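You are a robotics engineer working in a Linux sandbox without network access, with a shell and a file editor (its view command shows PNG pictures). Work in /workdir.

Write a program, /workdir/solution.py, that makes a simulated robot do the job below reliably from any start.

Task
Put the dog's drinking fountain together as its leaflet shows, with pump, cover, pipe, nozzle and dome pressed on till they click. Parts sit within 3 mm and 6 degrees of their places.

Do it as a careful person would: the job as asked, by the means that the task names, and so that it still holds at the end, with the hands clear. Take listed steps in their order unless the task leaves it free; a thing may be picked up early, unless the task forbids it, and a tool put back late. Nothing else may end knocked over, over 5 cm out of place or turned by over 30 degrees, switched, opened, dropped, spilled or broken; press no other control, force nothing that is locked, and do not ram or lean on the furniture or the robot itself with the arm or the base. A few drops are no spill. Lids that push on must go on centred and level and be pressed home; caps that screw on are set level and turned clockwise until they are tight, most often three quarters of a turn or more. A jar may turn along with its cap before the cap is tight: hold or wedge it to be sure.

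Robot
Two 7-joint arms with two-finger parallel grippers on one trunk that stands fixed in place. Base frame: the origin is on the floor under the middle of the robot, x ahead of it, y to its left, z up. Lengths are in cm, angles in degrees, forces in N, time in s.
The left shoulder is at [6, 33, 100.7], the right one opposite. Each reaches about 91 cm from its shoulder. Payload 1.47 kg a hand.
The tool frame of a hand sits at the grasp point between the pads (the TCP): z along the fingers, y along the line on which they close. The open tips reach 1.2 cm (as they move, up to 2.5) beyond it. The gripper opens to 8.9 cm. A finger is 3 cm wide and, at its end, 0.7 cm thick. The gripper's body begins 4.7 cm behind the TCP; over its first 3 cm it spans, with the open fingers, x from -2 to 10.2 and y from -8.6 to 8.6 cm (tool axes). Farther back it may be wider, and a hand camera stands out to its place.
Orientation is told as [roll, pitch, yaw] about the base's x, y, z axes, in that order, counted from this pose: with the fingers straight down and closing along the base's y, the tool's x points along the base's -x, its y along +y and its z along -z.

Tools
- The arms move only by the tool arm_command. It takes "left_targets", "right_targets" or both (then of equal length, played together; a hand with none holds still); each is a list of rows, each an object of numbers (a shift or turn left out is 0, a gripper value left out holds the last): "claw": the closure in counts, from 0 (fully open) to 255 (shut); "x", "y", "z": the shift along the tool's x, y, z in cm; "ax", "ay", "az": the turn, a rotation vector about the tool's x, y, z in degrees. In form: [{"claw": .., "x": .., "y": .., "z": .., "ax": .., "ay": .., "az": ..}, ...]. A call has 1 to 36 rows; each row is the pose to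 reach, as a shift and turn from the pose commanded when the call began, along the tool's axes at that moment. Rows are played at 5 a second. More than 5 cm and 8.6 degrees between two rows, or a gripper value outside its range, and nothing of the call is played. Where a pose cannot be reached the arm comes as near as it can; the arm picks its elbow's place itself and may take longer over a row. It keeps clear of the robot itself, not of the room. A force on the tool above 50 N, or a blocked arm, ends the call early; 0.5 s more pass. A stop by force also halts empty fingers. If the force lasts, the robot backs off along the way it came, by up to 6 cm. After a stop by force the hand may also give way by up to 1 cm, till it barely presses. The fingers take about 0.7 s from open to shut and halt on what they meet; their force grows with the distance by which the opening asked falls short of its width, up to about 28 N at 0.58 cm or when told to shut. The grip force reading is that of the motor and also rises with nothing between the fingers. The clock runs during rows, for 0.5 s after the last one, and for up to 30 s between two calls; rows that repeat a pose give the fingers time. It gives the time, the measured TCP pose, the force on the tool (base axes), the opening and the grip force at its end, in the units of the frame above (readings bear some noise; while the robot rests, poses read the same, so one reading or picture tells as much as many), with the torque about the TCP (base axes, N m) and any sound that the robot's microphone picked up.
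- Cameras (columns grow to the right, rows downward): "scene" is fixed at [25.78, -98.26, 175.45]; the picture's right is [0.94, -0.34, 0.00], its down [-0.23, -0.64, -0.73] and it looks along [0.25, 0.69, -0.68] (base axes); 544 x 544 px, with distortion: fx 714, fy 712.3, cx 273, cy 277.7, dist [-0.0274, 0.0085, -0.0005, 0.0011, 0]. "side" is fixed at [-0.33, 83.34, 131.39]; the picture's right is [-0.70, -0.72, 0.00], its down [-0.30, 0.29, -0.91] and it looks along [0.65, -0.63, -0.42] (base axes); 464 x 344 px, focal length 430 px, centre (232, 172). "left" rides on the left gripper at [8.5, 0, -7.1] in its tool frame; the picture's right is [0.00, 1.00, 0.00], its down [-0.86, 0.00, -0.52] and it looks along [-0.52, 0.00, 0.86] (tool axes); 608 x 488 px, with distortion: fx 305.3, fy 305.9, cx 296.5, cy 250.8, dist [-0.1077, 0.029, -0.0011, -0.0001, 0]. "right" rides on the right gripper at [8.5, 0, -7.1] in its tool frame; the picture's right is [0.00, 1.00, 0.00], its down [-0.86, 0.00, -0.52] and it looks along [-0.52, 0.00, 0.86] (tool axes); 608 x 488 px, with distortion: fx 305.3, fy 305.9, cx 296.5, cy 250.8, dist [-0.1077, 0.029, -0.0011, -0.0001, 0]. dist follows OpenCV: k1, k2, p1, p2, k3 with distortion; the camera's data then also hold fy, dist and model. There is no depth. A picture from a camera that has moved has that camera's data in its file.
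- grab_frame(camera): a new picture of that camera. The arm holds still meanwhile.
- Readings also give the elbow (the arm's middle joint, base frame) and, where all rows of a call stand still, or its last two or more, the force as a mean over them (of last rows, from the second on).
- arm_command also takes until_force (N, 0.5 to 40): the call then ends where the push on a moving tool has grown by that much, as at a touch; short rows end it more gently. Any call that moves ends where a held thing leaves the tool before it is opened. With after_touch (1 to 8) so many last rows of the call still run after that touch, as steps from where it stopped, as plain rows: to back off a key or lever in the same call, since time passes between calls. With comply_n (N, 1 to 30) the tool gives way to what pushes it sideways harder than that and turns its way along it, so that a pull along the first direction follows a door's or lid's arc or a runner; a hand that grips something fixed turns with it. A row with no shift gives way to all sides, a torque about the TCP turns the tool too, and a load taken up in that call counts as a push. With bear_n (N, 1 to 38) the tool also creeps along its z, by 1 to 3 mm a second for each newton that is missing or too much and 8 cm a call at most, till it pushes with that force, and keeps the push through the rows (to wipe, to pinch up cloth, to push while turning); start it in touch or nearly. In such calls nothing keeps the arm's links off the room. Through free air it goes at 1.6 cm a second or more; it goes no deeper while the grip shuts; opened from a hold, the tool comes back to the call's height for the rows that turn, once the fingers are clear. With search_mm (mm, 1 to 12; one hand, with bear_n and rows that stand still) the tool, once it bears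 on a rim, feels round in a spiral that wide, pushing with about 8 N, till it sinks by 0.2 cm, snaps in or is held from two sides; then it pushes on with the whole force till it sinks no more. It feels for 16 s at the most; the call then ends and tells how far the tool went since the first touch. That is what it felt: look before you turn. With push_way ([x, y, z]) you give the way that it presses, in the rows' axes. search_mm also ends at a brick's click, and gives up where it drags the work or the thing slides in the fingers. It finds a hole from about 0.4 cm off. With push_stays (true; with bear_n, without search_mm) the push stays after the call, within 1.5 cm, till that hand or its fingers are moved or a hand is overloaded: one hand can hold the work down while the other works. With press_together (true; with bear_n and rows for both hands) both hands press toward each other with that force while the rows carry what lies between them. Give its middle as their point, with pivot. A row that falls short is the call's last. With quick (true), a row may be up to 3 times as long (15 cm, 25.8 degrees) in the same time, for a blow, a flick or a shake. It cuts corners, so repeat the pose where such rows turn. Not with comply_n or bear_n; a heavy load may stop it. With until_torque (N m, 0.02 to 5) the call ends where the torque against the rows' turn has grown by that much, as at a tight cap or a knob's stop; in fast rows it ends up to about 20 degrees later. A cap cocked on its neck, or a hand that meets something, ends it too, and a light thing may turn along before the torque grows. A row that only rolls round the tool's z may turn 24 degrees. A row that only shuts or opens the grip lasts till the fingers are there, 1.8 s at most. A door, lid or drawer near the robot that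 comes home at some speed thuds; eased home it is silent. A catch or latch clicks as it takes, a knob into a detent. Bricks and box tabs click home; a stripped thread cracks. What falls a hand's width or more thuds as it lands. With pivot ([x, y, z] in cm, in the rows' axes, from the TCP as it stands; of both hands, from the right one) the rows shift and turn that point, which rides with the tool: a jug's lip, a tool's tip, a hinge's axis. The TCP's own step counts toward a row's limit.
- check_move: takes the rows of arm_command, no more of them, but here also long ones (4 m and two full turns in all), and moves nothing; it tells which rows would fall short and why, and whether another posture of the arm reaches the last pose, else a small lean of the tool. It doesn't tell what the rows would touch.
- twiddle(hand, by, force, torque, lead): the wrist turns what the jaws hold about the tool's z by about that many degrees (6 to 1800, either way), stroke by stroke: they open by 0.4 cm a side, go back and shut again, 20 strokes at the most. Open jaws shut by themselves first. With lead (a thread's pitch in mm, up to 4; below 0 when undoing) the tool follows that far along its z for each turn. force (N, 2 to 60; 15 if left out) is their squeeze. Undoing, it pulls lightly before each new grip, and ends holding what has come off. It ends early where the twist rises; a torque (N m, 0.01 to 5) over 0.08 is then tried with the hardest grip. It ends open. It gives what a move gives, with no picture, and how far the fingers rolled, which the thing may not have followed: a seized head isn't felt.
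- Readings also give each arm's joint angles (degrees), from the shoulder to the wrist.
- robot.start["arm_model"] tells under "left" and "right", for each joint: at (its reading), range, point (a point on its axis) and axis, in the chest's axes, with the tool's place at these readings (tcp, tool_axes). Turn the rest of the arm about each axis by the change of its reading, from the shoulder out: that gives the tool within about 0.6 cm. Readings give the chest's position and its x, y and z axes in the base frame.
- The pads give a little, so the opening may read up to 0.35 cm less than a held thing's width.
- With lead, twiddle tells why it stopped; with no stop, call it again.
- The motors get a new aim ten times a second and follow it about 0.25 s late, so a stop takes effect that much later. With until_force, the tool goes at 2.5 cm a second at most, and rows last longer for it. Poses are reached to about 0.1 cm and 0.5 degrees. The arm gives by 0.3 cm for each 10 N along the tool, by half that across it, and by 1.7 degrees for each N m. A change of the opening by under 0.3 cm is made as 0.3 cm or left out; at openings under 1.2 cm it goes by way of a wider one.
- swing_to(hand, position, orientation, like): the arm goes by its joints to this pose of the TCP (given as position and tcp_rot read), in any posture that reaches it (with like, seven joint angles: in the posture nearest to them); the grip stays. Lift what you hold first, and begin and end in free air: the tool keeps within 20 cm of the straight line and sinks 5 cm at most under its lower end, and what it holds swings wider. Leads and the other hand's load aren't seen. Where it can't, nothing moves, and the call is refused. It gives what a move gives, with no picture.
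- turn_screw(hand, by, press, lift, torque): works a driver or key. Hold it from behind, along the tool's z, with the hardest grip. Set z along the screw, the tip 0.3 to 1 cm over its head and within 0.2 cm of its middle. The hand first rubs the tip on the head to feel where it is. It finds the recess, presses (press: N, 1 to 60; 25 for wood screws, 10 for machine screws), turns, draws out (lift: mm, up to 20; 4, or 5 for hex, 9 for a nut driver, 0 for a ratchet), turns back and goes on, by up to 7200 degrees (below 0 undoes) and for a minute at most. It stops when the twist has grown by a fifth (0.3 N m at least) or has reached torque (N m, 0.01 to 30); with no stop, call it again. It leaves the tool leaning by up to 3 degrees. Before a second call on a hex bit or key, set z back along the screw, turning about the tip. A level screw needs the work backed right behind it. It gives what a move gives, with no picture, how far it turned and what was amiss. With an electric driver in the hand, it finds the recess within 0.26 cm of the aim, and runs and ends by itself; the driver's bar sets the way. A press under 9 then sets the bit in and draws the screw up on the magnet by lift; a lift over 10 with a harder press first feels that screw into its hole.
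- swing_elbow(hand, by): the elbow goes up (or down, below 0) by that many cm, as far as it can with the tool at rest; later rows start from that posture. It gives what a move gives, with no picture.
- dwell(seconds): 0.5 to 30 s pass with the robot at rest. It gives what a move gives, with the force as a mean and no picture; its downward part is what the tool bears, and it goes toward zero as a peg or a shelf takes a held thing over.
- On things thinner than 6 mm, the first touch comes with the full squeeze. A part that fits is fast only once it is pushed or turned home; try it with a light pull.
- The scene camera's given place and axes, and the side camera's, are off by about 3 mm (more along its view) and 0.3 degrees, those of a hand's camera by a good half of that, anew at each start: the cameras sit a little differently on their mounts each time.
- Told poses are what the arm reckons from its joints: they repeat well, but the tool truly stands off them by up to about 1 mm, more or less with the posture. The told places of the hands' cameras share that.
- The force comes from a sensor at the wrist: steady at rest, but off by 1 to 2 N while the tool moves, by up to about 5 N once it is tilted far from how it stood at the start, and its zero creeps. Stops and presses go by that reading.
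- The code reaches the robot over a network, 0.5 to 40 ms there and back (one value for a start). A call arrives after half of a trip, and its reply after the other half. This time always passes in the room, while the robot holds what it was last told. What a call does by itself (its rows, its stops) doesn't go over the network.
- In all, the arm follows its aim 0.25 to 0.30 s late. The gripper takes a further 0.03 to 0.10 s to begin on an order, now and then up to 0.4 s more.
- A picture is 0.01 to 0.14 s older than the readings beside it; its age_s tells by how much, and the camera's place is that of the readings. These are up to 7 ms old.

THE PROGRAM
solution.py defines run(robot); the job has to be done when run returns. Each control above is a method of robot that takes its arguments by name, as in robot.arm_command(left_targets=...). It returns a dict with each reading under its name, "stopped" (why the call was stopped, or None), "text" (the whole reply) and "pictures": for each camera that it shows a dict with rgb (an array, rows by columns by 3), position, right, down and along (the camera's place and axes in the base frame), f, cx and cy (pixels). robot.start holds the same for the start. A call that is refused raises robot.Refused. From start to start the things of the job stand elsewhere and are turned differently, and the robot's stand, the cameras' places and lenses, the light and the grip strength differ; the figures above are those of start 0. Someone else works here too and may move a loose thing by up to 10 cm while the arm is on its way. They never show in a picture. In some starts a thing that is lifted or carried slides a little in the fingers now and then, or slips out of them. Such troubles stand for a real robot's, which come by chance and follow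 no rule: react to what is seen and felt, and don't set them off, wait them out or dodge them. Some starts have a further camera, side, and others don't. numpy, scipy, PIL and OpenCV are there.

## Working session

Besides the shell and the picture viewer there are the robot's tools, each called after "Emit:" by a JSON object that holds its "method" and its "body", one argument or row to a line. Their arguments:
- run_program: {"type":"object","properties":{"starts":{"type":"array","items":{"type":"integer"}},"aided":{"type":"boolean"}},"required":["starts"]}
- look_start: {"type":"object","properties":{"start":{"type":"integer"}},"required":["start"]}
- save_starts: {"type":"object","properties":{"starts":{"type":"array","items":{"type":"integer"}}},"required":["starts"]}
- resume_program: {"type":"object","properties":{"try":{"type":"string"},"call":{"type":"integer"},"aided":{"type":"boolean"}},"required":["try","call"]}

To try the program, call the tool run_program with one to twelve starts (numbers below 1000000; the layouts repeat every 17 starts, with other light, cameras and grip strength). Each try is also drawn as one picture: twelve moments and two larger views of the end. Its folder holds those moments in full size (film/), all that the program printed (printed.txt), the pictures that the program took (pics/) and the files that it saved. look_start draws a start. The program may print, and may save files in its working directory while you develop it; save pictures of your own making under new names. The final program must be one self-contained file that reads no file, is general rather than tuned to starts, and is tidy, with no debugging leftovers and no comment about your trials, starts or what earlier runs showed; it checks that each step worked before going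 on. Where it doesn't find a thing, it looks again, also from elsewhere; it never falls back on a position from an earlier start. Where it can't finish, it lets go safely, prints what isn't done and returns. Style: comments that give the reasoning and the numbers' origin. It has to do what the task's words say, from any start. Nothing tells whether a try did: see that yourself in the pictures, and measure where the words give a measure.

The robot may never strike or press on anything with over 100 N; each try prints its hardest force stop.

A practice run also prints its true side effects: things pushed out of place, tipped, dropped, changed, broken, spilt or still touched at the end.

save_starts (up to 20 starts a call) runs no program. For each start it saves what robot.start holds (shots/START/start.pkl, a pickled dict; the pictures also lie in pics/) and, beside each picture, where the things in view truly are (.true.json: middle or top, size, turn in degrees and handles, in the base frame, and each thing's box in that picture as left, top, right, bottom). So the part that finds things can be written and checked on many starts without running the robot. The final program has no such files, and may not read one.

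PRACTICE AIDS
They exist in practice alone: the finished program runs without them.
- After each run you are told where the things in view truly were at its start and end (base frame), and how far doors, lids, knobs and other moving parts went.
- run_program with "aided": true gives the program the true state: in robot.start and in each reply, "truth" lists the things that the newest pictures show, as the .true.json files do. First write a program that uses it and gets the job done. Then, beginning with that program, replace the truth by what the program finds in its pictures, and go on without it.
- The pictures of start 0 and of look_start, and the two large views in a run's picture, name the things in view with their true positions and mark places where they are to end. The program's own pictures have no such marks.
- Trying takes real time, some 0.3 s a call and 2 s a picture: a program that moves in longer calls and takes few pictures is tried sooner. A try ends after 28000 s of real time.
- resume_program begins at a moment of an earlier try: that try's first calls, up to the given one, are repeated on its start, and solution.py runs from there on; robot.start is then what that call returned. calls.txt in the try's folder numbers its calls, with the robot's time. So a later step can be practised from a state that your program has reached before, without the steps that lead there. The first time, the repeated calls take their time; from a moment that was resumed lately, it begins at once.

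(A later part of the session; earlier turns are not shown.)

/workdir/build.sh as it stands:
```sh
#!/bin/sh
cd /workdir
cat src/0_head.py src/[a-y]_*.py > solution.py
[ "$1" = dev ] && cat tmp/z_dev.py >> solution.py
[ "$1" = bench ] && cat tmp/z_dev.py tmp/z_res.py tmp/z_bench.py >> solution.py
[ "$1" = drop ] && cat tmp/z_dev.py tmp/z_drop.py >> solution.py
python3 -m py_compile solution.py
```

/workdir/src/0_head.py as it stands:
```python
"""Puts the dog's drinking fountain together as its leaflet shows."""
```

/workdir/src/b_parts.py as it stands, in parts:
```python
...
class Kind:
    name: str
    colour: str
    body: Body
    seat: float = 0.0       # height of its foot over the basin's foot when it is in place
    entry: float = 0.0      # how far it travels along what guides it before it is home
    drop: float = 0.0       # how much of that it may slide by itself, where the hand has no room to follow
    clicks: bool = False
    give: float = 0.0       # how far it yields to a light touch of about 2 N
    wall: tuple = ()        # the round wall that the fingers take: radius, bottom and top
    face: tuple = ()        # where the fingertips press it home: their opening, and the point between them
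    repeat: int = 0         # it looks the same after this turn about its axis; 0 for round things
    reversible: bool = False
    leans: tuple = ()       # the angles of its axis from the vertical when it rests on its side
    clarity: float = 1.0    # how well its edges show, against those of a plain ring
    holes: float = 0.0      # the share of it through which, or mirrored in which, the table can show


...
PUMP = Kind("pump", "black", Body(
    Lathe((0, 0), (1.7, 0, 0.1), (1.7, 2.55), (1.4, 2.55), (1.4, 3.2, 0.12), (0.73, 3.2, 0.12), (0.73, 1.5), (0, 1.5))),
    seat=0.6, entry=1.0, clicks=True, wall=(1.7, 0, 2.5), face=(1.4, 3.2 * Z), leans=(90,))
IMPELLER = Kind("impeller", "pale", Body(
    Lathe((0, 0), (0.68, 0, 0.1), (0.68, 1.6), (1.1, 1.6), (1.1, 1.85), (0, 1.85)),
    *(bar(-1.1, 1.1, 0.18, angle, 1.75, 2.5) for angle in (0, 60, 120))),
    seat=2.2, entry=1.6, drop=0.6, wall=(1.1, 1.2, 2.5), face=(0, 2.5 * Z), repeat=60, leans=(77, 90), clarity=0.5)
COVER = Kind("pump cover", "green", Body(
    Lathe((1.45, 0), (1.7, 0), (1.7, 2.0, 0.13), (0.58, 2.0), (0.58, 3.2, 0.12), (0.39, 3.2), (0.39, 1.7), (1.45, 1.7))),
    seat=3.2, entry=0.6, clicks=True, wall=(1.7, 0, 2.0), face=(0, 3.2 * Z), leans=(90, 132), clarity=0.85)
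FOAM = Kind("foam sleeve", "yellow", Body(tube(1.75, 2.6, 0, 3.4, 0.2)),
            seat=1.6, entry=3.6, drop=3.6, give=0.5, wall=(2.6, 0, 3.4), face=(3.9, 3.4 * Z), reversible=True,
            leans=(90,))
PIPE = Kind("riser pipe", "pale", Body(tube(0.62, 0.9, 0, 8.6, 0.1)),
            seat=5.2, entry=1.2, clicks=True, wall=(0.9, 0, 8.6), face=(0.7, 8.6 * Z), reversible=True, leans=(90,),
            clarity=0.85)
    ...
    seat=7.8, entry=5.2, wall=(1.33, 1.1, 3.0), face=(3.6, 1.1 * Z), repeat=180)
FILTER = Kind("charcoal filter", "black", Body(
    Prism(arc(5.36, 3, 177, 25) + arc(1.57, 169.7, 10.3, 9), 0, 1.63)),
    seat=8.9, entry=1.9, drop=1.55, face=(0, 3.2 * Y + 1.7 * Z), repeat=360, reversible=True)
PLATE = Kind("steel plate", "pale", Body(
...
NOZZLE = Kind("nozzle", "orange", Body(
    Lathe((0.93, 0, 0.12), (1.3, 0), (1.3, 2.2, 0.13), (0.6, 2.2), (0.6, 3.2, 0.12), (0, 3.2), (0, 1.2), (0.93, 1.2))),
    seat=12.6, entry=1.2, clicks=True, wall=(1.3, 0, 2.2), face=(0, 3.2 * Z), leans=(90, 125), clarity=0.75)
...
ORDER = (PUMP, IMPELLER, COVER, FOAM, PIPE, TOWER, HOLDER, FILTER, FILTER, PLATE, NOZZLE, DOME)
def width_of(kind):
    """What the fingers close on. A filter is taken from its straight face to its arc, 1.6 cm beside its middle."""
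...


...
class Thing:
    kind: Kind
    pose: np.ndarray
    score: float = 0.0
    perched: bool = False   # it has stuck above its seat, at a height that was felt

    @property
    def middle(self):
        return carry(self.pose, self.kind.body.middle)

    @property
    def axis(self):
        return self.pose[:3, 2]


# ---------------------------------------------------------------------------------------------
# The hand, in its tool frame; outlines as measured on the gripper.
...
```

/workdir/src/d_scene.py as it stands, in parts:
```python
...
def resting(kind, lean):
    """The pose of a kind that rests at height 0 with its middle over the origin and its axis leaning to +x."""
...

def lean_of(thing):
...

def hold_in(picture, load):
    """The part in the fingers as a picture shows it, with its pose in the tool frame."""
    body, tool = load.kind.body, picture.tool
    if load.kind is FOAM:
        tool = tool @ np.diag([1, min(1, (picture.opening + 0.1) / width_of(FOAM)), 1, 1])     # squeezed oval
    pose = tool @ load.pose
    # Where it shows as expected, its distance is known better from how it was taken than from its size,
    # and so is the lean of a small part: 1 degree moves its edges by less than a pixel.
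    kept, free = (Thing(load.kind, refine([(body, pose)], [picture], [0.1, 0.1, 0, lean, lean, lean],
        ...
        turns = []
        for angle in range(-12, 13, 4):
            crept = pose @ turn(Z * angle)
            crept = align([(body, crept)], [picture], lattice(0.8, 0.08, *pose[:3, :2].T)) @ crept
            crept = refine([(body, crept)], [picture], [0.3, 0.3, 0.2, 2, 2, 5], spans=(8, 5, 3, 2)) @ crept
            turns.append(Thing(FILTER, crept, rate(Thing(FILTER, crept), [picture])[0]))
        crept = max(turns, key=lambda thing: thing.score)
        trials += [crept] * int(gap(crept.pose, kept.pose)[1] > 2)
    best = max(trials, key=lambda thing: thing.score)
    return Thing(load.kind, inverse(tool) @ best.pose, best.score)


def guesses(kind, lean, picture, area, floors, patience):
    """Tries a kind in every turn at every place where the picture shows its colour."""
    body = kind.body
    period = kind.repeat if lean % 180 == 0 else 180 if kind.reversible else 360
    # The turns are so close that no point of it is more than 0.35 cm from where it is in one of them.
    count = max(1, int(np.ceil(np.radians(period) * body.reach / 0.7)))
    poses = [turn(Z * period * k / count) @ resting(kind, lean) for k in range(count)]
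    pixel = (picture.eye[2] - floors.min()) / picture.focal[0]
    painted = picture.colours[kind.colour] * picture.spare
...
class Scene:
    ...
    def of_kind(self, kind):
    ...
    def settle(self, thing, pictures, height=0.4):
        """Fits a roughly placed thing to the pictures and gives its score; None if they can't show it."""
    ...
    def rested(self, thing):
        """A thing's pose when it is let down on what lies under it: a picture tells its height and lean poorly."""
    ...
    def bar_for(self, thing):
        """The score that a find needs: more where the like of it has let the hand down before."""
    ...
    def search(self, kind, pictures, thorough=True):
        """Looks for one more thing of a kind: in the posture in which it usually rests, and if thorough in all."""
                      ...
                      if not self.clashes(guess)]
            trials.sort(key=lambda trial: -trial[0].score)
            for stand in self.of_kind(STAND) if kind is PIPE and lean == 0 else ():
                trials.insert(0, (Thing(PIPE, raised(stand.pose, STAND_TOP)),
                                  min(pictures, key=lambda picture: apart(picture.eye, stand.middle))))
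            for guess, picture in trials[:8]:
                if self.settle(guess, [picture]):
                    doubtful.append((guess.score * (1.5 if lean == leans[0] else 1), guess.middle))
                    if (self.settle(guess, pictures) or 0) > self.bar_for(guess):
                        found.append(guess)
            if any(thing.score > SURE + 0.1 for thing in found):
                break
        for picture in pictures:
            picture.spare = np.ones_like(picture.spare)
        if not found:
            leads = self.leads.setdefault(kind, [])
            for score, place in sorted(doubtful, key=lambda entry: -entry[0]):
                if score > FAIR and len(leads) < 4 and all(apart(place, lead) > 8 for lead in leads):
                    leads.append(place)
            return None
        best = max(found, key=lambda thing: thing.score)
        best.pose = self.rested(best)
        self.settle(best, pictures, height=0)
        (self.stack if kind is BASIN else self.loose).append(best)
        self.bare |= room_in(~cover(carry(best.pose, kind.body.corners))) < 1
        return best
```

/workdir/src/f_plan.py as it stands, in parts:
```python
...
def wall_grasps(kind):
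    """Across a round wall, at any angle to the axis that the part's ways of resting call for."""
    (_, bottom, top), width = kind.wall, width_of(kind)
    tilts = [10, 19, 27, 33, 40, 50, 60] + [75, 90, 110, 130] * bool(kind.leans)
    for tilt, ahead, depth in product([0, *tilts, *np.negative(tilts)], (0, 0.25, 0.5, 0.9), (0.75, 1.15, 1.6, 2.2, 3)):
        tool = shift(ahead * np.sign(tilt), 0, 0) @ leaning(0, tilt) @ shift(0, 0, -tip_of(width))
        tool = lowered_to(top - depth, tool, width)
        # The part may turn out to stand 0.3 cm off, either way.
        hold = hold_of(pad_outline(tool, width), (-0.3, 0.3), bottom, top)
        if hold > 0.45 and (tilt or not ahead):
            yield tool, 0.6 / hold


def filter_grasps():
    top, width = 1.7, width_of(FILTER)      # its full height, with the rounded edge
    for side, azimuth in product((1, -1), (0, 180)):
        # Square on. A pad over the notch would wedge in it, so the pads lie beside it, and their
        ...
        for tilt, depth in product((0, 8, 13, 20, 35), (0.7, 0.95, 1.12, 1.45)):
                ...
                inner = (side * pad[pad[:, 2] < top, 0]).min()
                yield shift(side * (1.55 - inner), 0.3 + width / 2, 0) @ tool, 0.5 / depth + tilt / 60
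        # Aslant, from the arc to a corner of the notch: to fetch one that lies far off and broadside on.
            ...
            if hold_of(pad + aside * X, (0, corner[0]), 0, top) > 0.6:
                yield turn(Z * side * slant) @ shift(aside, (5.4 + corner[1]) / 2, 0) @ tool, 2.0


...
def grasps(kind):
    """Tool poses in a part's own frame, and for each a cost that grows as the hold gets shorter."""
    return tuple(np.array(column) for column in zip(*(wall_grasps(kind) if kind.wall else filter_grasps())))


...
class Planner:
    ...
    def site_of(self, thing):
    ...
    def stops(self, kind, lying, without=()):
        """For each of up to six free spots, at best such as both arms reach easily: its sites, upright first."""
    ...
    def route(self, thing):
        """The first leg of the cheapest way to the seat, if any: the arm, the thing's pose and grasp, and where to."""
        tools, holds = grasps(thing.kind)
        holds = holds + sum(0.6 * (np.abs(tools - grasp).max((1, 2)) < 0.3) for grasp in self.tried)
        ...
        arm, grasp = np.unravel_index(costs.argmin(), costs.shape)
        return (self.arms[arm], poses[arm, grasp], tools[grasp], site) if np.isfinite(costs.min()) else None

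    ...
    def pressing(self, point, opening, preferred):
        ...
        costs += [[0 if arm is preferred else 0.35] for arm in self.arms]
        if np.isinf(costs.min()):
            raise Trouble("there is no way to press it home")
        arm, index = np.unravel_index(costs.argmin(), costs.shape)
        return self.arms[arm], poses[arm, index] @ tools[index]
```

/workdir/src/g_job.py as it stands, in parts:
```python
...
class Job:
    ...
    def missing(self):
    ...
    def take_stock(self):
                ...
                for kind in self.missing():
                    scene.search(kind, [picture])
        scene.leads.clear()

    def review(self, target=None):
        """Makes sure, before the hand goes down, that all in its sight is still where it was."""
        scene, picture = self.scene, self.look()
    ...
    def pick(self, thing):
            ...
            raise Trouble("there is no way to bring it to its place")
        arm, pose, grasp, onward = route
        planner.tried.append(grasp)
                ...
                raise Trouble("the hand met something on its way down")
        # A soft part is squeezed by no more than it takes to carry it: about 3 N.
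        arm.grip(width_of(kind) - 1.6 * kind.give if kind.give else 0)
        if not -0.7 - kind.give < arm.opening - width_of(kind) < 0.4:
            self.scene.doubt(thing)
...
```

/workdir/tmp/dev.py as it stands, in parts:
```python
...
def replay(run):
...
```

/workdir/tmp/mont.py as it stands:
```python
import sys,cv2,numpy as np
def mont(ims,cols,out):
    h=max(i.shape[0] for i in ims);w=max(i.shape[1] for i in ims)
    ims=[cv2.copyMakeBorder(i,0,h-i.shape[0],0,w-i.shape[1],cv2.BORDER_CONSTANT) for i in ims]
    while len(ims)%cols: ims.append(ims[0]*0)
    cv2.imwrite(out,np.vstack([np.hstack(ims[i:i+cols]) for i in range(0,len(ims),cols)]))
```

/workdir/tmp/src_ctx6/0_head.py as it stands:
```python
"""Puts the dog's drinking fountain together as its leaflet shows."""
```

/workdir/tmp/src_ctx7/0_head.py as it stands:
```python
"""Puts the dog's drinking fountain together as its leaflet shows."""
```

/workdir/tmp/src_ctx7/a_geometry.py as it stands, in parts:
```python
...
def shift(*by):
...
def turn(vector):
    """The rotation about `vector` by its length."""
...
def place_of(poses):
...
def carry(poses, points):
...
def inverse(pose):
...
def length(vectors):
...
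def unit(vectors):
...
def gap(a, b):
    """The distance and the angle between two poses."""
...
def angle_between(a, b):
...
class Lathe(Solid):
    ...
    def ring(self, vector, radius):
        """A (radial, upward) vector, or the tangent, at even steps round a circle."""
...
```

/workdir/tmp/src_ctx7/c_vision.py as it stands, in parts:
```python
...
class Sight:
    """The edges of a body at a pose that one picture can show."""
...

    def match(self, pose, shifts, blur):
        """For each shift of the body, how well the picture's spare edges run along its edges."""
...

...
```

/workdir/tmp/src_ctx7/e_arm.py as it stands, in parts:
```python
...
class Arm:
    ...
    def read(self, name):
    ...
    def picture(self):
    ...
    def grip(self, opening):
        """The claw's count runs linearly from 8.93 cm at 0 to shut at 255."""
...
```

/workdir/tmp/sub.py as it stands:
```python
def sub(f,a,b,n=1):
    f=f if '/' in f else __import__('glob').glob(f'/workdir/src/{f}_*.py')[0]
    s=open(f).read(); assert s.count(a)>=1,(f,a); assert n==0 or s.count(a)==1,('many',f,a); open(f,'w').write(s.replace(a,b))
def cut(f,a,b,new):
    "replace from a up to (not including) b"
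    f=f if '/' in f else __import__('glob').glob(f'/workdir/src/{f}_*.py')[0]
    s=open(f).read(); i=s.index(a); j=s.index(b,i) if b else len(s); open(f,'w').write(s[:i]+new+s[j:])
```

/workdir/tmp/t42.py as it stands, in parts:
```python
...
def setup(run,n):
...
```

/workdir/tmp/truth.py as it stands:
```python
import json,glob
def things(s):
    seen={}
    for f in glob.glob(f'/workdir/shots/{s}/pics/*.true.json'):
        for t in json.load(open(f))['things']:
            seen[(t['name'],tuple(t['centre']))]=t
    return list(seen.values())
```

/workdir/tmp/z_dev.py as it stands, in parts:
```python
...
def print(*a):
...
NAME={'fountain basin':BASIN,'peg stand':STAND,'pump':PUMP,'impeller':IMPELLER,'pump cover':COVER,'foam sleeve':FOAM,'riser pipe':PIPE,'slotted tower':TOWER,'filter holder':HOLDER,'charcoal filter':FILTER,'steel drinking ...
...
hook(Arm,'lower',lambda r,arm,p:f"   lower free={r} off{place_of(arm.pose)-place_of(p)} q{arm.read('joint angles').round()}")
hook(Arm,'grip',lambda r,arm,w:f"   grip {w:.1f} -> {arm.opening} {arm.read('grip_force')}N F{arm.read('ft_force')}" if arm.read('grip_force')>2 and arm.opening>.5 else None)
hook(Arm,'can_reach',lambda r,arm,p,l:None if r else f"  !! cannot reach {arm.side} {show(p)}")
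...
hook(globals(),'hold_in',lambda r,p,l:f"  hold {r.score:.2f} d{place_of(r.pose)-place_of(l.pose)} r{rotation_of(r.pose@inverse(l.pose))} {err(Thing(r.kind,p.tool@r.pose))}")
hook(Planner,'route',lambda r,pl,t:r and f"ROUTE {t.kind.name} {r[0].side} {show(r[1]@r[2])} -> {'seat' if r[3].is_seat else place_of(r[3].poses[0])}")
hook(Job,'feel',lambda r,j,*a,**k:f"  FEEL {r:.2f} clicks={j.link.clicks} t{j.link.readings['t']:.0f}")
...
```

```bash
cd /workdir; cp -r src tmp/src_ctx8; cat > tmp/ed.py <<'E'
from sub import *
sub('b','''    give: float = 0.0       # how far it yields to a light touch of about 2 N
''','''    give: float = 0.0       # how far it yields to a light touch of about 2 N
    squeeze: float = 9.0    # how far under its width the fingers are told to close: to shut, unless that is too hard
''')
sub('b','''            seat=1.6, entry=3.6, drop=3.6, give=0.5, wall=(2.6, 0, 3.4), face=(3.9, 3.4 * Z), reversible=True,
            leans=(90,))''','''            seat=1.6, entry=3.6, drop=3.6, give=0.5, squeeze=0.8, wall=(2.6, 0, 3.4), face=(3.9, 3.4 * Z),
            reversible=True, leans=(90,))''')
sub('b','''FILTER = Kind("charcoal''','''# A filter is held by its slanting arc, from which fingers that went on closing would shoot it out.
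FILTER = Kind("charcoal''')
sub('b','''    seat=8.9, entry=1.9, drop=1.55, face=(0, 3.2 * Y + 1.7 * Z), repeat=360, reversible=True)''',
'''    seat=8.9, entry=1.9, drop=1.55, squeeze=0.4, face=(0, 3.2 * Y + 1.7 * Z), repeat=360, reversible=True, clarity=0.85)''')
sub('f','''    tilts = [10, 19, 27, 33, 40, 50, 60] + [75, 90, 110, 130] * bool(kind.leans)''','''    tilts = [10, 19, 27, 33, 40, 50, 60] + [75, 90] * bool(kind.leans)''')
sub('f','''            yield tool, 0.6 / hold
''','''            yield tool, width, 0.6 / hold
            if kind.leans and not kind.reversible and abs(tilt) in (40, 50, 60):
                # The same from its other end, in case it has landed on its head.
                yield shift(0, 0, bottom + top) @ turn(Y * 180) @ tool, width, 0.6 / hold
''')
sub('f','''@ tool, 0.5 / depth + tilt / 60''','''@ tool, width, 0.5 / depth + tilt / 60''')
sub('f','''(5.4 + corner[1]) / 2, 0) @ tool, 2.0''','''(5.4 + corner[1]) / 2, 0) @ tool, 5.4 - corner[1], 2.0''')
sub('f','''"""Tool poses in a part's own frame, and for each a cost that grows as the hold gets shorter."""''',
'''"""Tool poses in a part's own frame; for each the width held, and a cost that grows as the hold gets shorter."""''')
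sub('f','''        """The first leg of the cheapest way to the seat, if any: the arm, the thing's pose and grasp, and where to."""
        tools, holds = grasps(thing.kind)''','''        """The first leg of the cheapest way to the seat, if any: arm, thing's pose, grasp, its width, and where to."""
        tools, widths, holds = grasps(thing.kind)''')
sub('f','''        return (self.arms[arm], poses[arm, grasp], tools[grasp], site) if np.isfinite(costs.min()) else None''',
'''        if np.isinf(costs.min()):
            return None
        return self.arms[arm], poses[arm, grasp], tools[grasp], widths[grasp], site''')
sub('g','''        arm, pose, grasp, onward = route''','''        arm, pose, grasp, width, onward = route''')
sub('g','''        # A soft part is squeezed by no more than it takes to carry it: about 3 N.
        arm.grip(width_of(kind) - 1.6 * kind.give if kind.give else 0)
        if not -0.7 - kind.give < arm.opening - width_of(kind) < 0.4:''','''        arm.grip(width - kind.squeeze)
        if not (arm.pinches and -0.7 - kind.give < arm.opening - width < 0.4):''')
sub('e','''    @property
    def holds(self):
        """Fingers that have lost a hard part close further; those that have lost the foam feel no spring."""
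        return self.load and self.opening > width_of(self.load.kind) - 1.2 and self.read("grip_force") > 0.7
''','''    @property
    def pinches(self):
        """Idle fingers read up to 0.4 N, and the foam pushes back with about 3 N."""
        return self.read("grip_force") > 0.7

    @property
    def holds(self):
        """Fingers that have lost their part close further, or else fall idle."""
        return self.load and self.opening > width_of(self.load.kind) - 1.2 and self.pinches
''')
sub('g','''                    scene.search(kind, [picture])
        scene.leads.clear()''','''                    scene.search(kind, [picture])
        scene.leads.clear()
        if self.missing():
            # With nothing better anywhere, what was doubted gets another chance.
            scene.doubted.clear()''')
sub('d','''                    if (self.settle(guess, pictures) or 0) > self.bar_for(guess):
                        found.append(guess)
''','''                    if (self.settle(guess, pictures) or 0) > self.bar_for(guess):
                        # A chance match in mid air is lost when the thing is let down.
                        guess.pose = self.rested(guess)
                        if (self.settle(guess, pictures, height=0) or 0) > self.bar_for(guess) - 0.07:
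                            found.append(guess)
''')
sub('d','''        best.pose = self.rested(best)
        self.settle(best, pictures, height=0)
''','')
sub('d','''    best = max(trials, key=lambda thing: thing.score)
    return Thing(load.kind, inverse''','''    # By the sum over its edges, not their mean: else a pose would win by showing only its clearest ones.
    best = max(trials, key=lambda thing: (thing.score - 0.1) * Sight(picture, body, thing.pose).weights.sum())
    return Thing(load.kind, inverse''')
sub('/workdir/tmp/z_dev.py',"'seat' if r[3].is_seat else place_of(r[3].poses[0])","'seat' if r[4].is_seat else place_of(r[4].poses[0])")
E
(cd tmp; python3 ed.py); grep -h "grip 4.4" runs/02[23]*/log.txt | awk '{print $4,$5}' | sort | uniq -c | sort -k2 | head -30
cat > tmp/t54.py <<'E'
from dev import *
src=open('/workdir/tmp/src_ctx8/d_scene.py').read(); i=src.index('def hold_in'); exec(src[i:src.index('def guesses')].replace('def hold_in','def hold_old'))
def err(th,T):
    c=[t for t in T if NAME.get(t['name']) is th.kind]
    if not c: return None
    t=min(c,key=lambda t:length(np.array(t['centre'])-th.middle)); return (th.middle-t['centre']), round(min(lean_of(th),180-lean_of(th))-min(t['tilt'],180-t['tilt']))
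cnt=0
for run in sys.argv[1:]:
    get=replay(run)
    for n,d in enumerate(get.L,1):
        if not d['load']: continue
        p,sc,load,T=get(n); a=hold_old(p,load); b=hold_in(p,load); cnt+=1
        if gap(a.pose,b.pose)[0]>0.02: print(run,n,load.kind.name,'old %.2f'%a.score,err(Thing(a.kind,p.tool@a.pose),T),'new %.2f'%b.score,err(Thing(b.kind,p.tool@b.pose),T),flush=True)
print(cnt)
E
cd runs; (timeout 560 python3 ../tmp/t54.py 022_* > ../tmp/o1.txt 2>&1 &) ; timeout 560 python3 ../tmp/t54.py 023_* > ../tmp/o2.txt 2>&1; sleep 15; cat ../tmp/o1.txt ../tmp/o2.txt
```

```text
      1 4.12 18.4N
      1 4.44 2.2N
      1 4.44 4.3N
      1 4.45 2.3N
      1 4.47 2.7N
      1 4.47 3.1N
      1 4.47 3.3N
      1 4.48 2.3N
      2 4.48 2.6N
      1 4.48 2.7N
      1 4.48 2.8N
      1 4.48 2.9N
      1 4.49 2.2N
      1 4.49 2.4N
      1 4.51 3.1N
      1 4.51 3.3N
      1 4.52 2.3N
      1 4.52 3.1N
      1 4.72 3.7N
022_start38 59 dome old 0.56 (array([-0.13,  0.09,  0.  ]), 8) new 0.56 (array([-0.12,  0.08, -0.03]), 6)
022_start41 50 charcoal filter old 0.58 (array([ 0.06,  0.09, -0.23]), 2) new 0.57 (array([-0.05,  0.03, -0.26]), -1)
023_start53 75 dome old 0.56 (array([-0.01,  0.14, -0.01]), 0) new 0.55 (array([-0.01,  0.15, -0.02]), -1)
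023_start55 54 riser pipe old 0.57 (array([ 1.04, -0.71, -0.19]), -19) new 0.41 (array([ 0.34, -0.34, -0.17]), -27)
192
```

```bash
cd /workdir; cat tmp/o1.txt; pgrep -f t54; cat > tmp/t55.py <<'E'
from dev import *
s=open('/workdir/src/d_scene.py').read(); i=s.index('def hold_in')
exec(s[i:s.index('def guesses')].replace("    best = max(","    for t in trials: print('%.2f'%t.score,Sight(picture, body, t.pose).weights.sum(),gap(t.pose,pose),t.middle-carry(pose,body.middle))\n    best = max("))
get=replay('023_start55')
for n in (44,):
    p,sc,load,T=get(n); hold_in(p,load)
E
python3 tmp/t55.py; grep -h "hold .*a[0-9]" runs/02[23]*/log.txt | wc -l; grep -h -A22 "ROUTE riser" runs/022*/log.txt | grep "ROUTE\|  hold" | cut -c1-120 | head -40
```

```text
022_start38 59 dome old 0.56 (array([-0.13,  0.09,  0.  ]), 8) new 0.56 (array([-0.12,  0.08, -0.03]), 6)
022_start41 50 charcoal filter old 0.58 (array([ 0.06,  0.09, -0.23]), 2) new 0.57 (array([-0.05,  0.03, -0.26]), -1)
279
0.39 116.5 [0.19 0.85] [-0.09  0.11 -0.07]
0.01 117.5 [ 3.77 24.71] [-1.67  0.95  0.22]
0.05 117.0 [ 2.26 15.27] [-0.93  0.53 -0.68]
0.23 117.0 [1.5  5.75] [-0.13  0.12 -1.39]
0.40 117.0 [0.33 0.96] [-0.05  0.07 -0.29]
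0.60 116.5 [1.01 5.15] [ 0.35 -0.29 -0.58]
0.72 125.5 [ 2.49 15.06] [ 1.13 -0.64 -0.75]
0.60 70.0 [ 3.56 24.01] [ 1.56 -0.92 -0.31]
471
ROUTE riser pipe left [51.76 35.9  83.07] tilt10 az3 -> seat
  hold 0.70 d[0.15 0.01 0.05] r[-0.55  1.12 -0.1 ] e[-0.02  0.03 -0.05] a2.3
  hold 0.67 d[ 0.02 -0.    0.  ] r[-0.06  0.23 -0.01] e[ 0.05  0.05 -0.05] a1.4
ROUTE riser pipe left [54.22 23.67 83.1 ] tilt10 az-17 -> seat
  hold 0.74 d[ 0.01  0.07 -0.  ] r[-0.6   0.15 -0.11] e[-0.03 -0.04  0.  ] a2.0
  hold 0.68 d[ 0.   -0.    0.01] r[-0.03 -0.19 -0.  ] e[ 0.03 -0.04  0.04] a0.1
ROUTE riser pipe left [49.87 30.22 83.07] tilt10 az-0 -> seat
  hold 0.77 d[ 0.07 -0.01  0.03] r[-0.28  0.33 -0.05] e[-0.02  0.04 -0.09] a1.3
  hold 0.73 d[0.05 0.03 0.03] r[0.02 0.15 0.  ] e[-0.    0.08 -0.02] a0.2
ROUTE riser pipe left [48.64 20.03 82.92] tilt0 az-15 -> seat
  hold 0.72 d[ 0.06 -0.02  0.02] r[0.19 0.24 0.  ] e[0.06 0.05 0.02] a0.3
  hold 0.71 d[0.03 0.03 0.02] r[0.04 0.03 0.  ] e[ 0.09 -0.05  0.04] a0.1
ROUTE riser pipe left [50.43 33.39 82.95] tilt0 az0 -> seat
  hold 0.76 d[ 0.07  0.04 -0.  ] r[-0.59  0.93 -0.  ] e[-0.08  0.01  0.02] a1.1
  hold 0.72 d[-0.   -0.02 -0.  ] r[ 0.1   0.04 -0.  ] e[-0.1  -0.01  0.06] a0.9
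ROUTE riser pipe left [49.36 24.98 82.93] tilt0 az-15 -> seat
  hold 0.74 d[ 0.03 -0.02  0.01] r[-0.11  0.17 -0.  ] e[ 0.14 -0.03  0.06] a0.3
  hold 0.71 d[ 0.02  0.04 -0.  ] r[-0.04  0.32 -0.  ] e[ 0.07  0.03 -0.02] a0.3
ROUTE riser pipe left [53.48 34.81 82.83] tilt0 az-0 -> seat
  hold 0.77 d[0.05 0.01 0.02] r[-0.1   0.26  0.  ] e[-0.06  0.03 -0.08] a0.7
  hold 0.72 d[-0.01  0.03 -0.02] r[-0.02  0.3   0.  ] e[-0.13  0.08 -0.14] a0.6
ROUTE riser pipe left [52.07 24.86 82.96] tilt0 az-7 -> seat
  hold 0.72 d[ 0.14 -0.05  0.03] r[-0.61  1.07 -0.01] e[0.05 0.13 0.02] a1.1
  hold 0.75 d[-0.01  0.06 -0.01] r[ 0.03  0.14 -0.  ] e[ 0.04  0.05 -0.04] a1.1
ROUTE riser pipe left [53.15 28.95 82.93] tilt0 az2 -> seat
  hold 0.69 d[ 0.02 -0.04 -0.  ] r[0.29 0.29 0.  ] e[-0.    0.01  0.01] a0.7
  hold 0.68 d[0.03 0.03 0.01] r[-0.15  0.13  0.01] e[ 0.03 -0.1   0.01] a0.3
ROUTE riser pipe left [51.32 32.63 82.96] tilt0 az-8 -> seat
  hold 0.74 d[ 0.1  -0.04  0.03] r[0.56 0.72 0.  ] e[ 0.02 -0.06 -0.04] a1.3
  hold 0.71 d[-0.01 -0.02 -0.  ] r[ 0.09 -0.12 -0.  ] e[ 0.04 -0.03  0.01] a0.2
ROUTE riser pipe left [51.82 45.09 83.  ] tilt0 az15 -> seat
  hold 0.69 d[ 0.06 -0.01  0.01] r[-0.35  0.53 -0.  ] e[0.04 0.14 0.13] a1.4
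  hold 0.66 d[ 0.01 -0.   -0.  ] r[ 0.07  0.18 -0.  ] e[0.08 0.11 0.04] a1.2
```

```bash
cd /workdir; cat > tmp/ed.py <<'E'
from sub import *
sub('d','''    # By the sum over its edges, not their mean: else a pose would win by showing only its clearest ones.
    best = max(trials, key=lambda thing: (thing.score - 0.1) * Sight(picture, body, thing.pose).weights.sum())
''','''    # Seen end on, a tube is a mere ring and matches any ring. So the length of the matched edges counts too.
    best = max(trials, key=lambda thing: (thing.score - 0.1) * Sight(picture, body, thing.pose).extent(thing.pose))
''')
sub('c','''    def match(self, pose, shifts, blur):''','''    def extent(self, pose):
        """The length of the edges, as far as it lies across the line of sight."""
        ways = unit(carry(inverse(pose), self.picture.eye) - self.points)
        return length(np.cross(self.directions, ways)) @ self.weights

    def match(self, pose, shifts, blur):''')
E
(cd tmp; python3 ed.py); sed -i 's/.weights.sum(),gap/.extent(t.pose),gap/' tmp/t55.py; python3 tmp/t55.py
```

```text
0.39 72.10305481988165 [0.19 0.85] [-0.09  0.11 -0.07]
0.01 83.11940641273652 [ 3.77 24.71] [-1.67  0.95  0.22]
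0.05 80.48650343967276 [ 2.26 15.27] [-0.93  0.53 -0.68]
0.23 75.92149005530905 [1.5  5.75] [-0.13  0.12 -1.39]
0.40 72.88869699443468 [0.33 0.96] [-0.05  0.07 -0.29]
0.60 68.93708455757853 [1.01 5.15] [ 0.35 -0.29 -0.58]
0.72 70.33596875802945 [ 2.49 15.06] [ 1.13 -0.64 -0.75]
0.60 69.95142004007272 [ 3.56 24.01] [ 1.56 -0.92 -0.31]
```

```bash
cd /workdir; cat > tmp/ed.py <<'E'
from sub import *
cut('d','''    # Seen end on, a tube''','''    return Thing(load.kind, inverse''','''    best = max(trials, key=lambda thing: thing.score)
''')
cut('c','''    def extent(self''','''    def match(self''','')
sub('f','''    tilts = [10, 19, 27, 33, 40, 50, 60] + [75, 90] * bool(kind.leans)
''','''    tilts = [10, 19, 27, 33, 40, 50, 60] + [75, 90] * bool(kind.leans)
''')
sub('f','''            yield tool, width, 0.6 / hold
            if kind''','''            # From 55 degrees on the camera sees the pipe end on, and could not tell how it leans.
            yield tool, width, 0.6 / hold + (kind is PIPE and tilt > 55)
            if kind''')
sub('/workdir/tmp/z_dev.py','''if arm.read('grip_force')>2 and arm.opening>.5 else None)''','''if arm.read('grip_force')>0.45 and arm.opening>.5 else None)''')
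E
(cd tmp; python3 ed.py); cat tmp/t49.py; cat tmp/t8.py | head -40
```

```text
from t42 import *
import re,time
# replan every first pick offline and compare with what was chosen
for run in sys.argv[1:]:
    log=open(f'runs/{run}/log.txt').read().split('\n'); get,p,sc0,load,arms,pl=setup(run,7)
    for a,b in zip(log,log[1:]):
        r=re.match(r'ROUTE (.*) (left|right) \[(.*?)\] tilt(\d+) az(\S+) -> (\S+)',a); m=re.match(r' pic(\d+)',b)
        if not(m and r): continue
        d=get.L[int(m[1])-1]; mk=lambda l:[Thing(KINDS[k],q.copy()) for k,q in l]
        sc0.stack,sc0.loose,sc0.level=mk(d['stack']),mk(d['loose']),d['level']
        old=np.array(r[3].split(),float); th=min(sc0.of_kind(KINDS[r[1]]),key=lambda t:apart(t.middle,old)); t0=time.time()
        n=pl.route(th)
        if n is None: print(run,a,'=> NONE'); continue
        T=n[1]@n[2]
        if length(place_of(T)-old)>.1 or n[3].is_seat!=(r[6]=='seat'): print(run[9:],r[1],r[2],old,r[4],r[6][:4],'=>',n[0].side,place_of(T),round(angle_between(T[:3,2],-Z)),n[3].is_seat,round(time.time()-t0))
from dev import *
import time
MM=pickle.load(open('tmp/mounts.pkl','rb'))
ims=[]
for s in map(int,sys.argv[1:]):
    D=pickle.load(open(f'runs/010_start{s}/shots.pkl','rb')); P=[]; t0=time.time()
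    for h in ('left','right'):
        ds=[d for d in D if d['hand']==h and d['tag']=='survey']
        m=np.median([mount_error(spic(d)) for d in ds],0); ps=[spic(d,m) for d in ds]; tab=table_colour(ps,74)
        for p in ps: p.sort_colours(tab)
        P+=ps
    sc=Scene(74.); sc.map_table(P); T=[t for d in D if d['tag']=='survey' for t in d['truth']]; o=''
    for k in (BASIN,HOLDER,PLATE,STAND,FILTER,FILTER,TOWER,PIPE,FOAM,DOME,COVER,NOZZLE,PUMP,IMPELLER):
        t1=time.time()
        th=sc.search(k,P,False)
        if th is None: o+=f' {k.name[:6]} NONE;'; continue
        e=min((length(carry(true_pose(t),k.body.middle)-th.middle),angle_between(true_pose(t)[:3,2],th.axis)) for t in T if NAME.get(t['name']) is k)
        o+=f' {k.name.split()[-1][:4]} {th.score:.2f}'+(f' e{e[0]:.1f}' if e[0]>.6 else '')+(f' a{e[1]:.0f}' if e[1]>5 else '')+(f' t{time.time()-t1:.0f}' if time.time()-t1>5 else '')+';'
    print(s,round(time.time()-t0),o)
    im=np.dstack([sc.bare*120,sc.top()*80,sc.foreign()*255]).astype(np.uint8)[::-1,::-1]; ims.append(np.ascontiguousarray(im[::2,::2]))
mont(ims,5,'tmp/o.png')
```

```bash
cd /workdir; sed -i 's/n\[3\]\.is_seat/n[4].is_seat/g' tmp/t49.py; cat > tmp/t56.py <<'E'
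from t42 import *
import time
get,p,sc,load,arms,pl=setup('023_start57',7)
for k in ORDER: print(k.name,len(grasps(k)[0]),end='; ')
print()
for k in (IMPELLER,PUMP,COVER,NOZZLE):
  for xy in ((55,-5),(63,35)):
    th=sc.of_kind(k)[0]; old=th.pose; th.pose=shift(*xy,74)@resting(k,180); t0=time.time(); r=pl.route(th)
    print(k.name,xy,r and (r[0].side,round(angle_between((r[1]@r[2])[:3,2],-Z)),round(lean_of(Thing(k,r[4].poses[0])))),round(time.time()-t0)); th.pose=old
E
python3 tmp/t56.py & (timeout 500 python3 tmp/t8.py 0 1 2 3 4 5 6 7 8 9 10 11 2>&1 | cut -c1-260); wait
```

```text
Traceback (most recent call last):
  File "/workdir/tmp/t8.py", line 6, in <module>
    D=pickle.load(open(f'runs/010_start{s}/shots.pkl','rb')); P=[]; t0=time.time()
                  ~~~~^^^^^^^^^^^^^^^^^^^^^^^^^^^^^^^^^^^^^
FileNotFoundError: [Errno 2] No such file or directory: 'runs/010_start0/shots.pkl'
pump 349; impeller 349; pump cover 349; foam sleeve 269; riser pipe 269; slotted tower 269; filter holder 227; charcoal filter 84; charcoal filter 84; steel plate 227; nozzle 349; dome 227; Traceback (most recent call last):
  File "/workdir/tmp/t56.py", line 8, in <module>
    th=sc.of_kind(k)[0]; old=th.pose; th.pose=shift(*xy,74)@resting(k,180); t0=time.time(); r=pl.route(th)
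       ~~~~~~~~~~~~~^^^
IndexError: list index out of range
```

```bash
cd /workdir; ls runs | grep ^010 | tr '\n' ' '; sed -i "s/setup('023_start57',7)/setup('023_start57',8)/; s/th=sc.of_kind(k)\[0\]; old/th=(sc.of_kind(k) or [Thing(k,np.eye(4))])[0]; old/" tmp/t56.py; python3 tmp/t56.py & (timeout 500 python3 tmp/t8.py $(ls runs | grep ^010 | sed 's/.*start//') 2>&1 | cut -c1-260); wait
```

```text
010_start1 010_start10 010_start11 010_start12 010_start13 010_start2 010_start3 010_start4 010_start5 010_start6 010_start7 010_start9 pump 349; impeller 349; pump cover 349; foam sleeve 269; riser pipe 269; slotted tower 269; filter holder 227; charcoal filter 84; charcoal filter 84; steel plate 227; nozzle 349; dome 227; 
impeller (55, -5) None 4
impeller (63, 35) None 3
pump (55, -5) ('right', 60, 90) 4
pump (63, 35) ('left', 60, 90) 4
pump cover (55, -5) ('right', 60, 90) 4
pump cover (63, 35) ('left', 40, 90) 4
nozzle (55, -5) ('left', 40, 90) 4
nozzle (63, 35) ('left', 40, 90) 4
1 26  basi 0.70; hold 0.63; plat 0.69; stan 0.54; filt 0.78; filt 0.74; towe 0.72; pipe 0.53; slee 0.67; dome 0.72; cove 0.65; nozz 0.63; pump 0.67; impell NONE;
10 24  basi 0.68; hold 0.64; plat 0.70; stan 0.52; filt 0.73; filt 0.66; towe 0.60; pipe 0.58; slee 0.64; dome 0.80; cove 0.65; nozz 0.69; pump 0.68; impell NONE;
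11 25  basi 0.69; hold 0.64; plat 0.67; stan 0.53; filt 0.75; filt 0.62; towe 0.51; pipe 0.56; slee 0.63; dome 0.84; cove 0.63; nozz 0.56; pump 0.63; impe 0.42;
12 14  basi 0.72; filter NONE; plat 0.73; peg st NONE; filt 0.76; filt 0.75; slotte NONE; riser  NONE; slee 0.71; dome NONE; cove 0.60; nozzle NONE; pump NONE; impell NONE;
13 24  basi 0.65; hold 0.72; plat 0.71; stan 0.47; filt 0.75; filt 0.69; towe 0.69; riser  NONE; slee 0.66; dome 0.60; cove 0.48; nozz 0.62; pump 0.52; impell NONE;
2 25  basi 0.70; hold 0.68; plat 0.69; stan 0.54; filt 0.72; filt 0.64; towe 0.70; pipe 0.63; slee 0.61; dome 0.84; cove 0.54; nozz 0.65; pump 0.64; impe 0.49;
3 28  basi 0.66; hold 0.65; plat 0.67; stan 0.50; filt 0.73; filt 0.68; towe 0.64; riser  NONE; slee 0.67; dome 0.67; cove 0.49; nozz 0.50; pump 0.67; impe 0.47;
4 21  basi 0.68; hold 0.68; plat 0.63; stan 0.52; filt 0.65; filt 0.70; slotte NONE; pipe 0.60; slee 0.65; dome 0.72; cove 0.61; nozz 0.56; pump 0.62; impell NONE;
5 20  basi 0.66; hold 0.64; plat 0.73; stan 0.53; filt 0.65; charco NONE; towe 0.48; riser  NONE; slee 0.64; dome 0.66; cove 0.71; nozzle NONE; pump 0.73; impe 0.53;
6 23  basi 0.66; hold 0.65; plat 0.64; stan 0.53; filt 0.81; filt 0.61; towe 0.66; pipe 0.47; slee 0.62; dome 0.71; cove 0.68; nozz 0.63; pump 0.62; impell NONE;
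7 22  basi 0.68; hold 0.68; plat 0.71; stan 0.54; filt 0.77; filt 0.67; towe 0.72; pipe 0.60; slee 0.67; dome 0.72; cove 0.61; nozz 0.50 e1.3 a38; pump 0.66; impe 0.49;
9 21  basi 0.71; hold 0.63; plat 0.71; stan 0.55; filt 0.85; filt 0.79; towe 0.68; pipe 0.58; slee 0.66; dome 0.80; cove 0.63; nozz 0.54; pump 0.72; impell NONE;
```

```bash
cd /workdir; cat > tmp/t57.py <<'E'
from t42 import *
get,p,sc,load,arms,pl=setup('023_start57',8)
k=IMPELLER; th=Thing(k,shift(55,-5,74)@resting(k,180)); tools,w,h=grasps(k)
here=pl.ways(pl.site_of(th),tools)[0].min(0); tl=np.array([angle_between(t[:3,2],-Z)*np.sign(t[0,2]) for t in tools])
sites=next(pl.stops(k,True)); st=np.min([pl.ways(s,tools)[0].min(0) for s in sites[1:]],0)
print([(round(a),t[:3,3].round(1)) for a,t,c in zip(tl,tools,here) if np.isfinite(c)])
print([(round(a),t[:3,3].round(1)) for a,t,c in zip(tl,tools,st) if np.isfinite(c) and abs(a)>95])
E
python3 tmp/t57.py; sed 's#/workdir/src/#/workdir/tmp/src_ctx8/#' tmp/dev.py > tmp/dev_old.py; sed 's/from dev /from dev_old /' tmp/t8.py > tmp/t8o.py; python3 tmp/t8o.py 12 13 | cut -c1-260
```

```text
[(-140, array([ 0.7,  0. , -0.7])), (-130, array([ 1. ,  0. , -0.6])), (-120, array([ 1.3,  0. , -0.4])), (140, array([-0.7,  0. , -0.7]))]
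[(-130, array([1.9, 0. , 0.8])), (-130, array([1.9, 0. , 1.6])), (-120, array([2.2, 0. , 1. ])), (-120, array([2.2, 0. , 1.8])), (-120, array([1.9, 0. , 1. ])), (-120, array([1.9, 0. , 1.8])), (130, array([-1.9,  0. ,  0.8])), (130, array([-1.9,  0. ,  1.6])), (120, array([-2.2,  0. ,  1. ])), (120, array([-2.2,  0. ,  1.8])), (120, array([-1.9,  0. ,  1. ])), (120, array([-1.9,  0. ,  1.8]))]
12 12  basi 0.72; filter NONE; plat 0.73; peg st NONE; filt 0.65; filt 0.63; slotte NONE; riser  NONE; slee 0.71; dome NONE; cove 0.60; nozzle NONE; pump NONE; impell NONE;
13 20  basi 0.65; hold 0.72; plat 0.71; stan 0.47; filt 0.64; filt 0.58; towe 0.69; riser  NONE; slee 0.66; dome 0.60; cove 0.48; nozz 0.62; pump 0.52; impell NONE;
```

```bash
cd /workdir; cat > tmp/t58.py <<'E'
from dev import *
D=pickle.load(open('runs/010_start12/shots.pkl','rb')); ims=[]
for h in ('left','right'):
    ds=[d for d in D if d['hand']==h and d['tag']=='survey']; print(h,len(ds))
    ims+=[cv2.resize(d['pic']['rgb'][:,:,::-1],None,fx=.6,fy=.6) for d in ds]
mont(ims,3,'tmp/o.png')
E
python3 tmp/t58.py
```

```text
left 2
right 2
```

View /workdir/tmp/o.png

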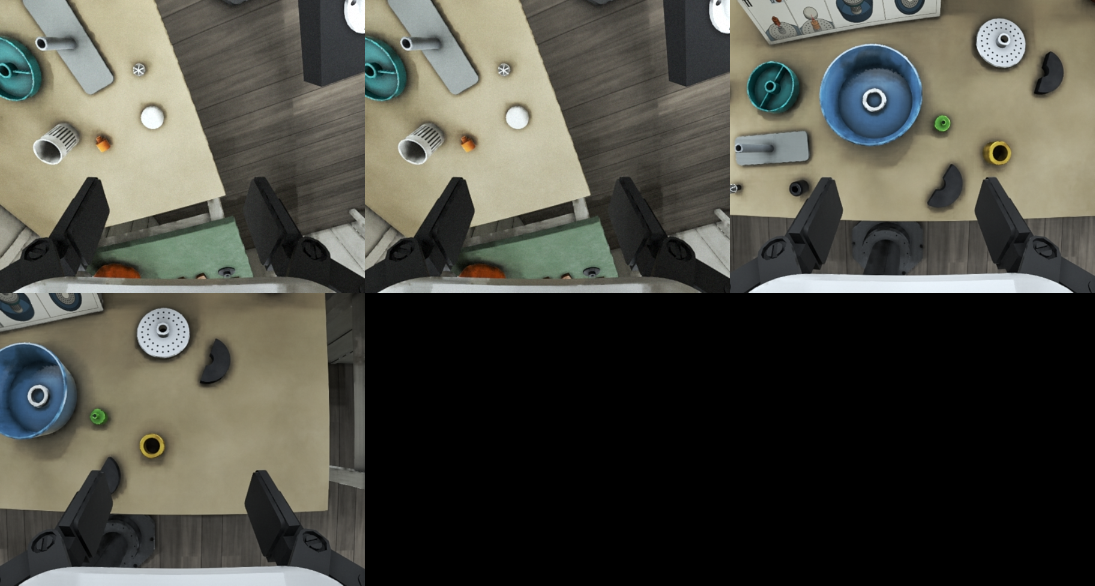

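```bash
cd /workdir; ./build.sh dev
```

```text
(no output)
```

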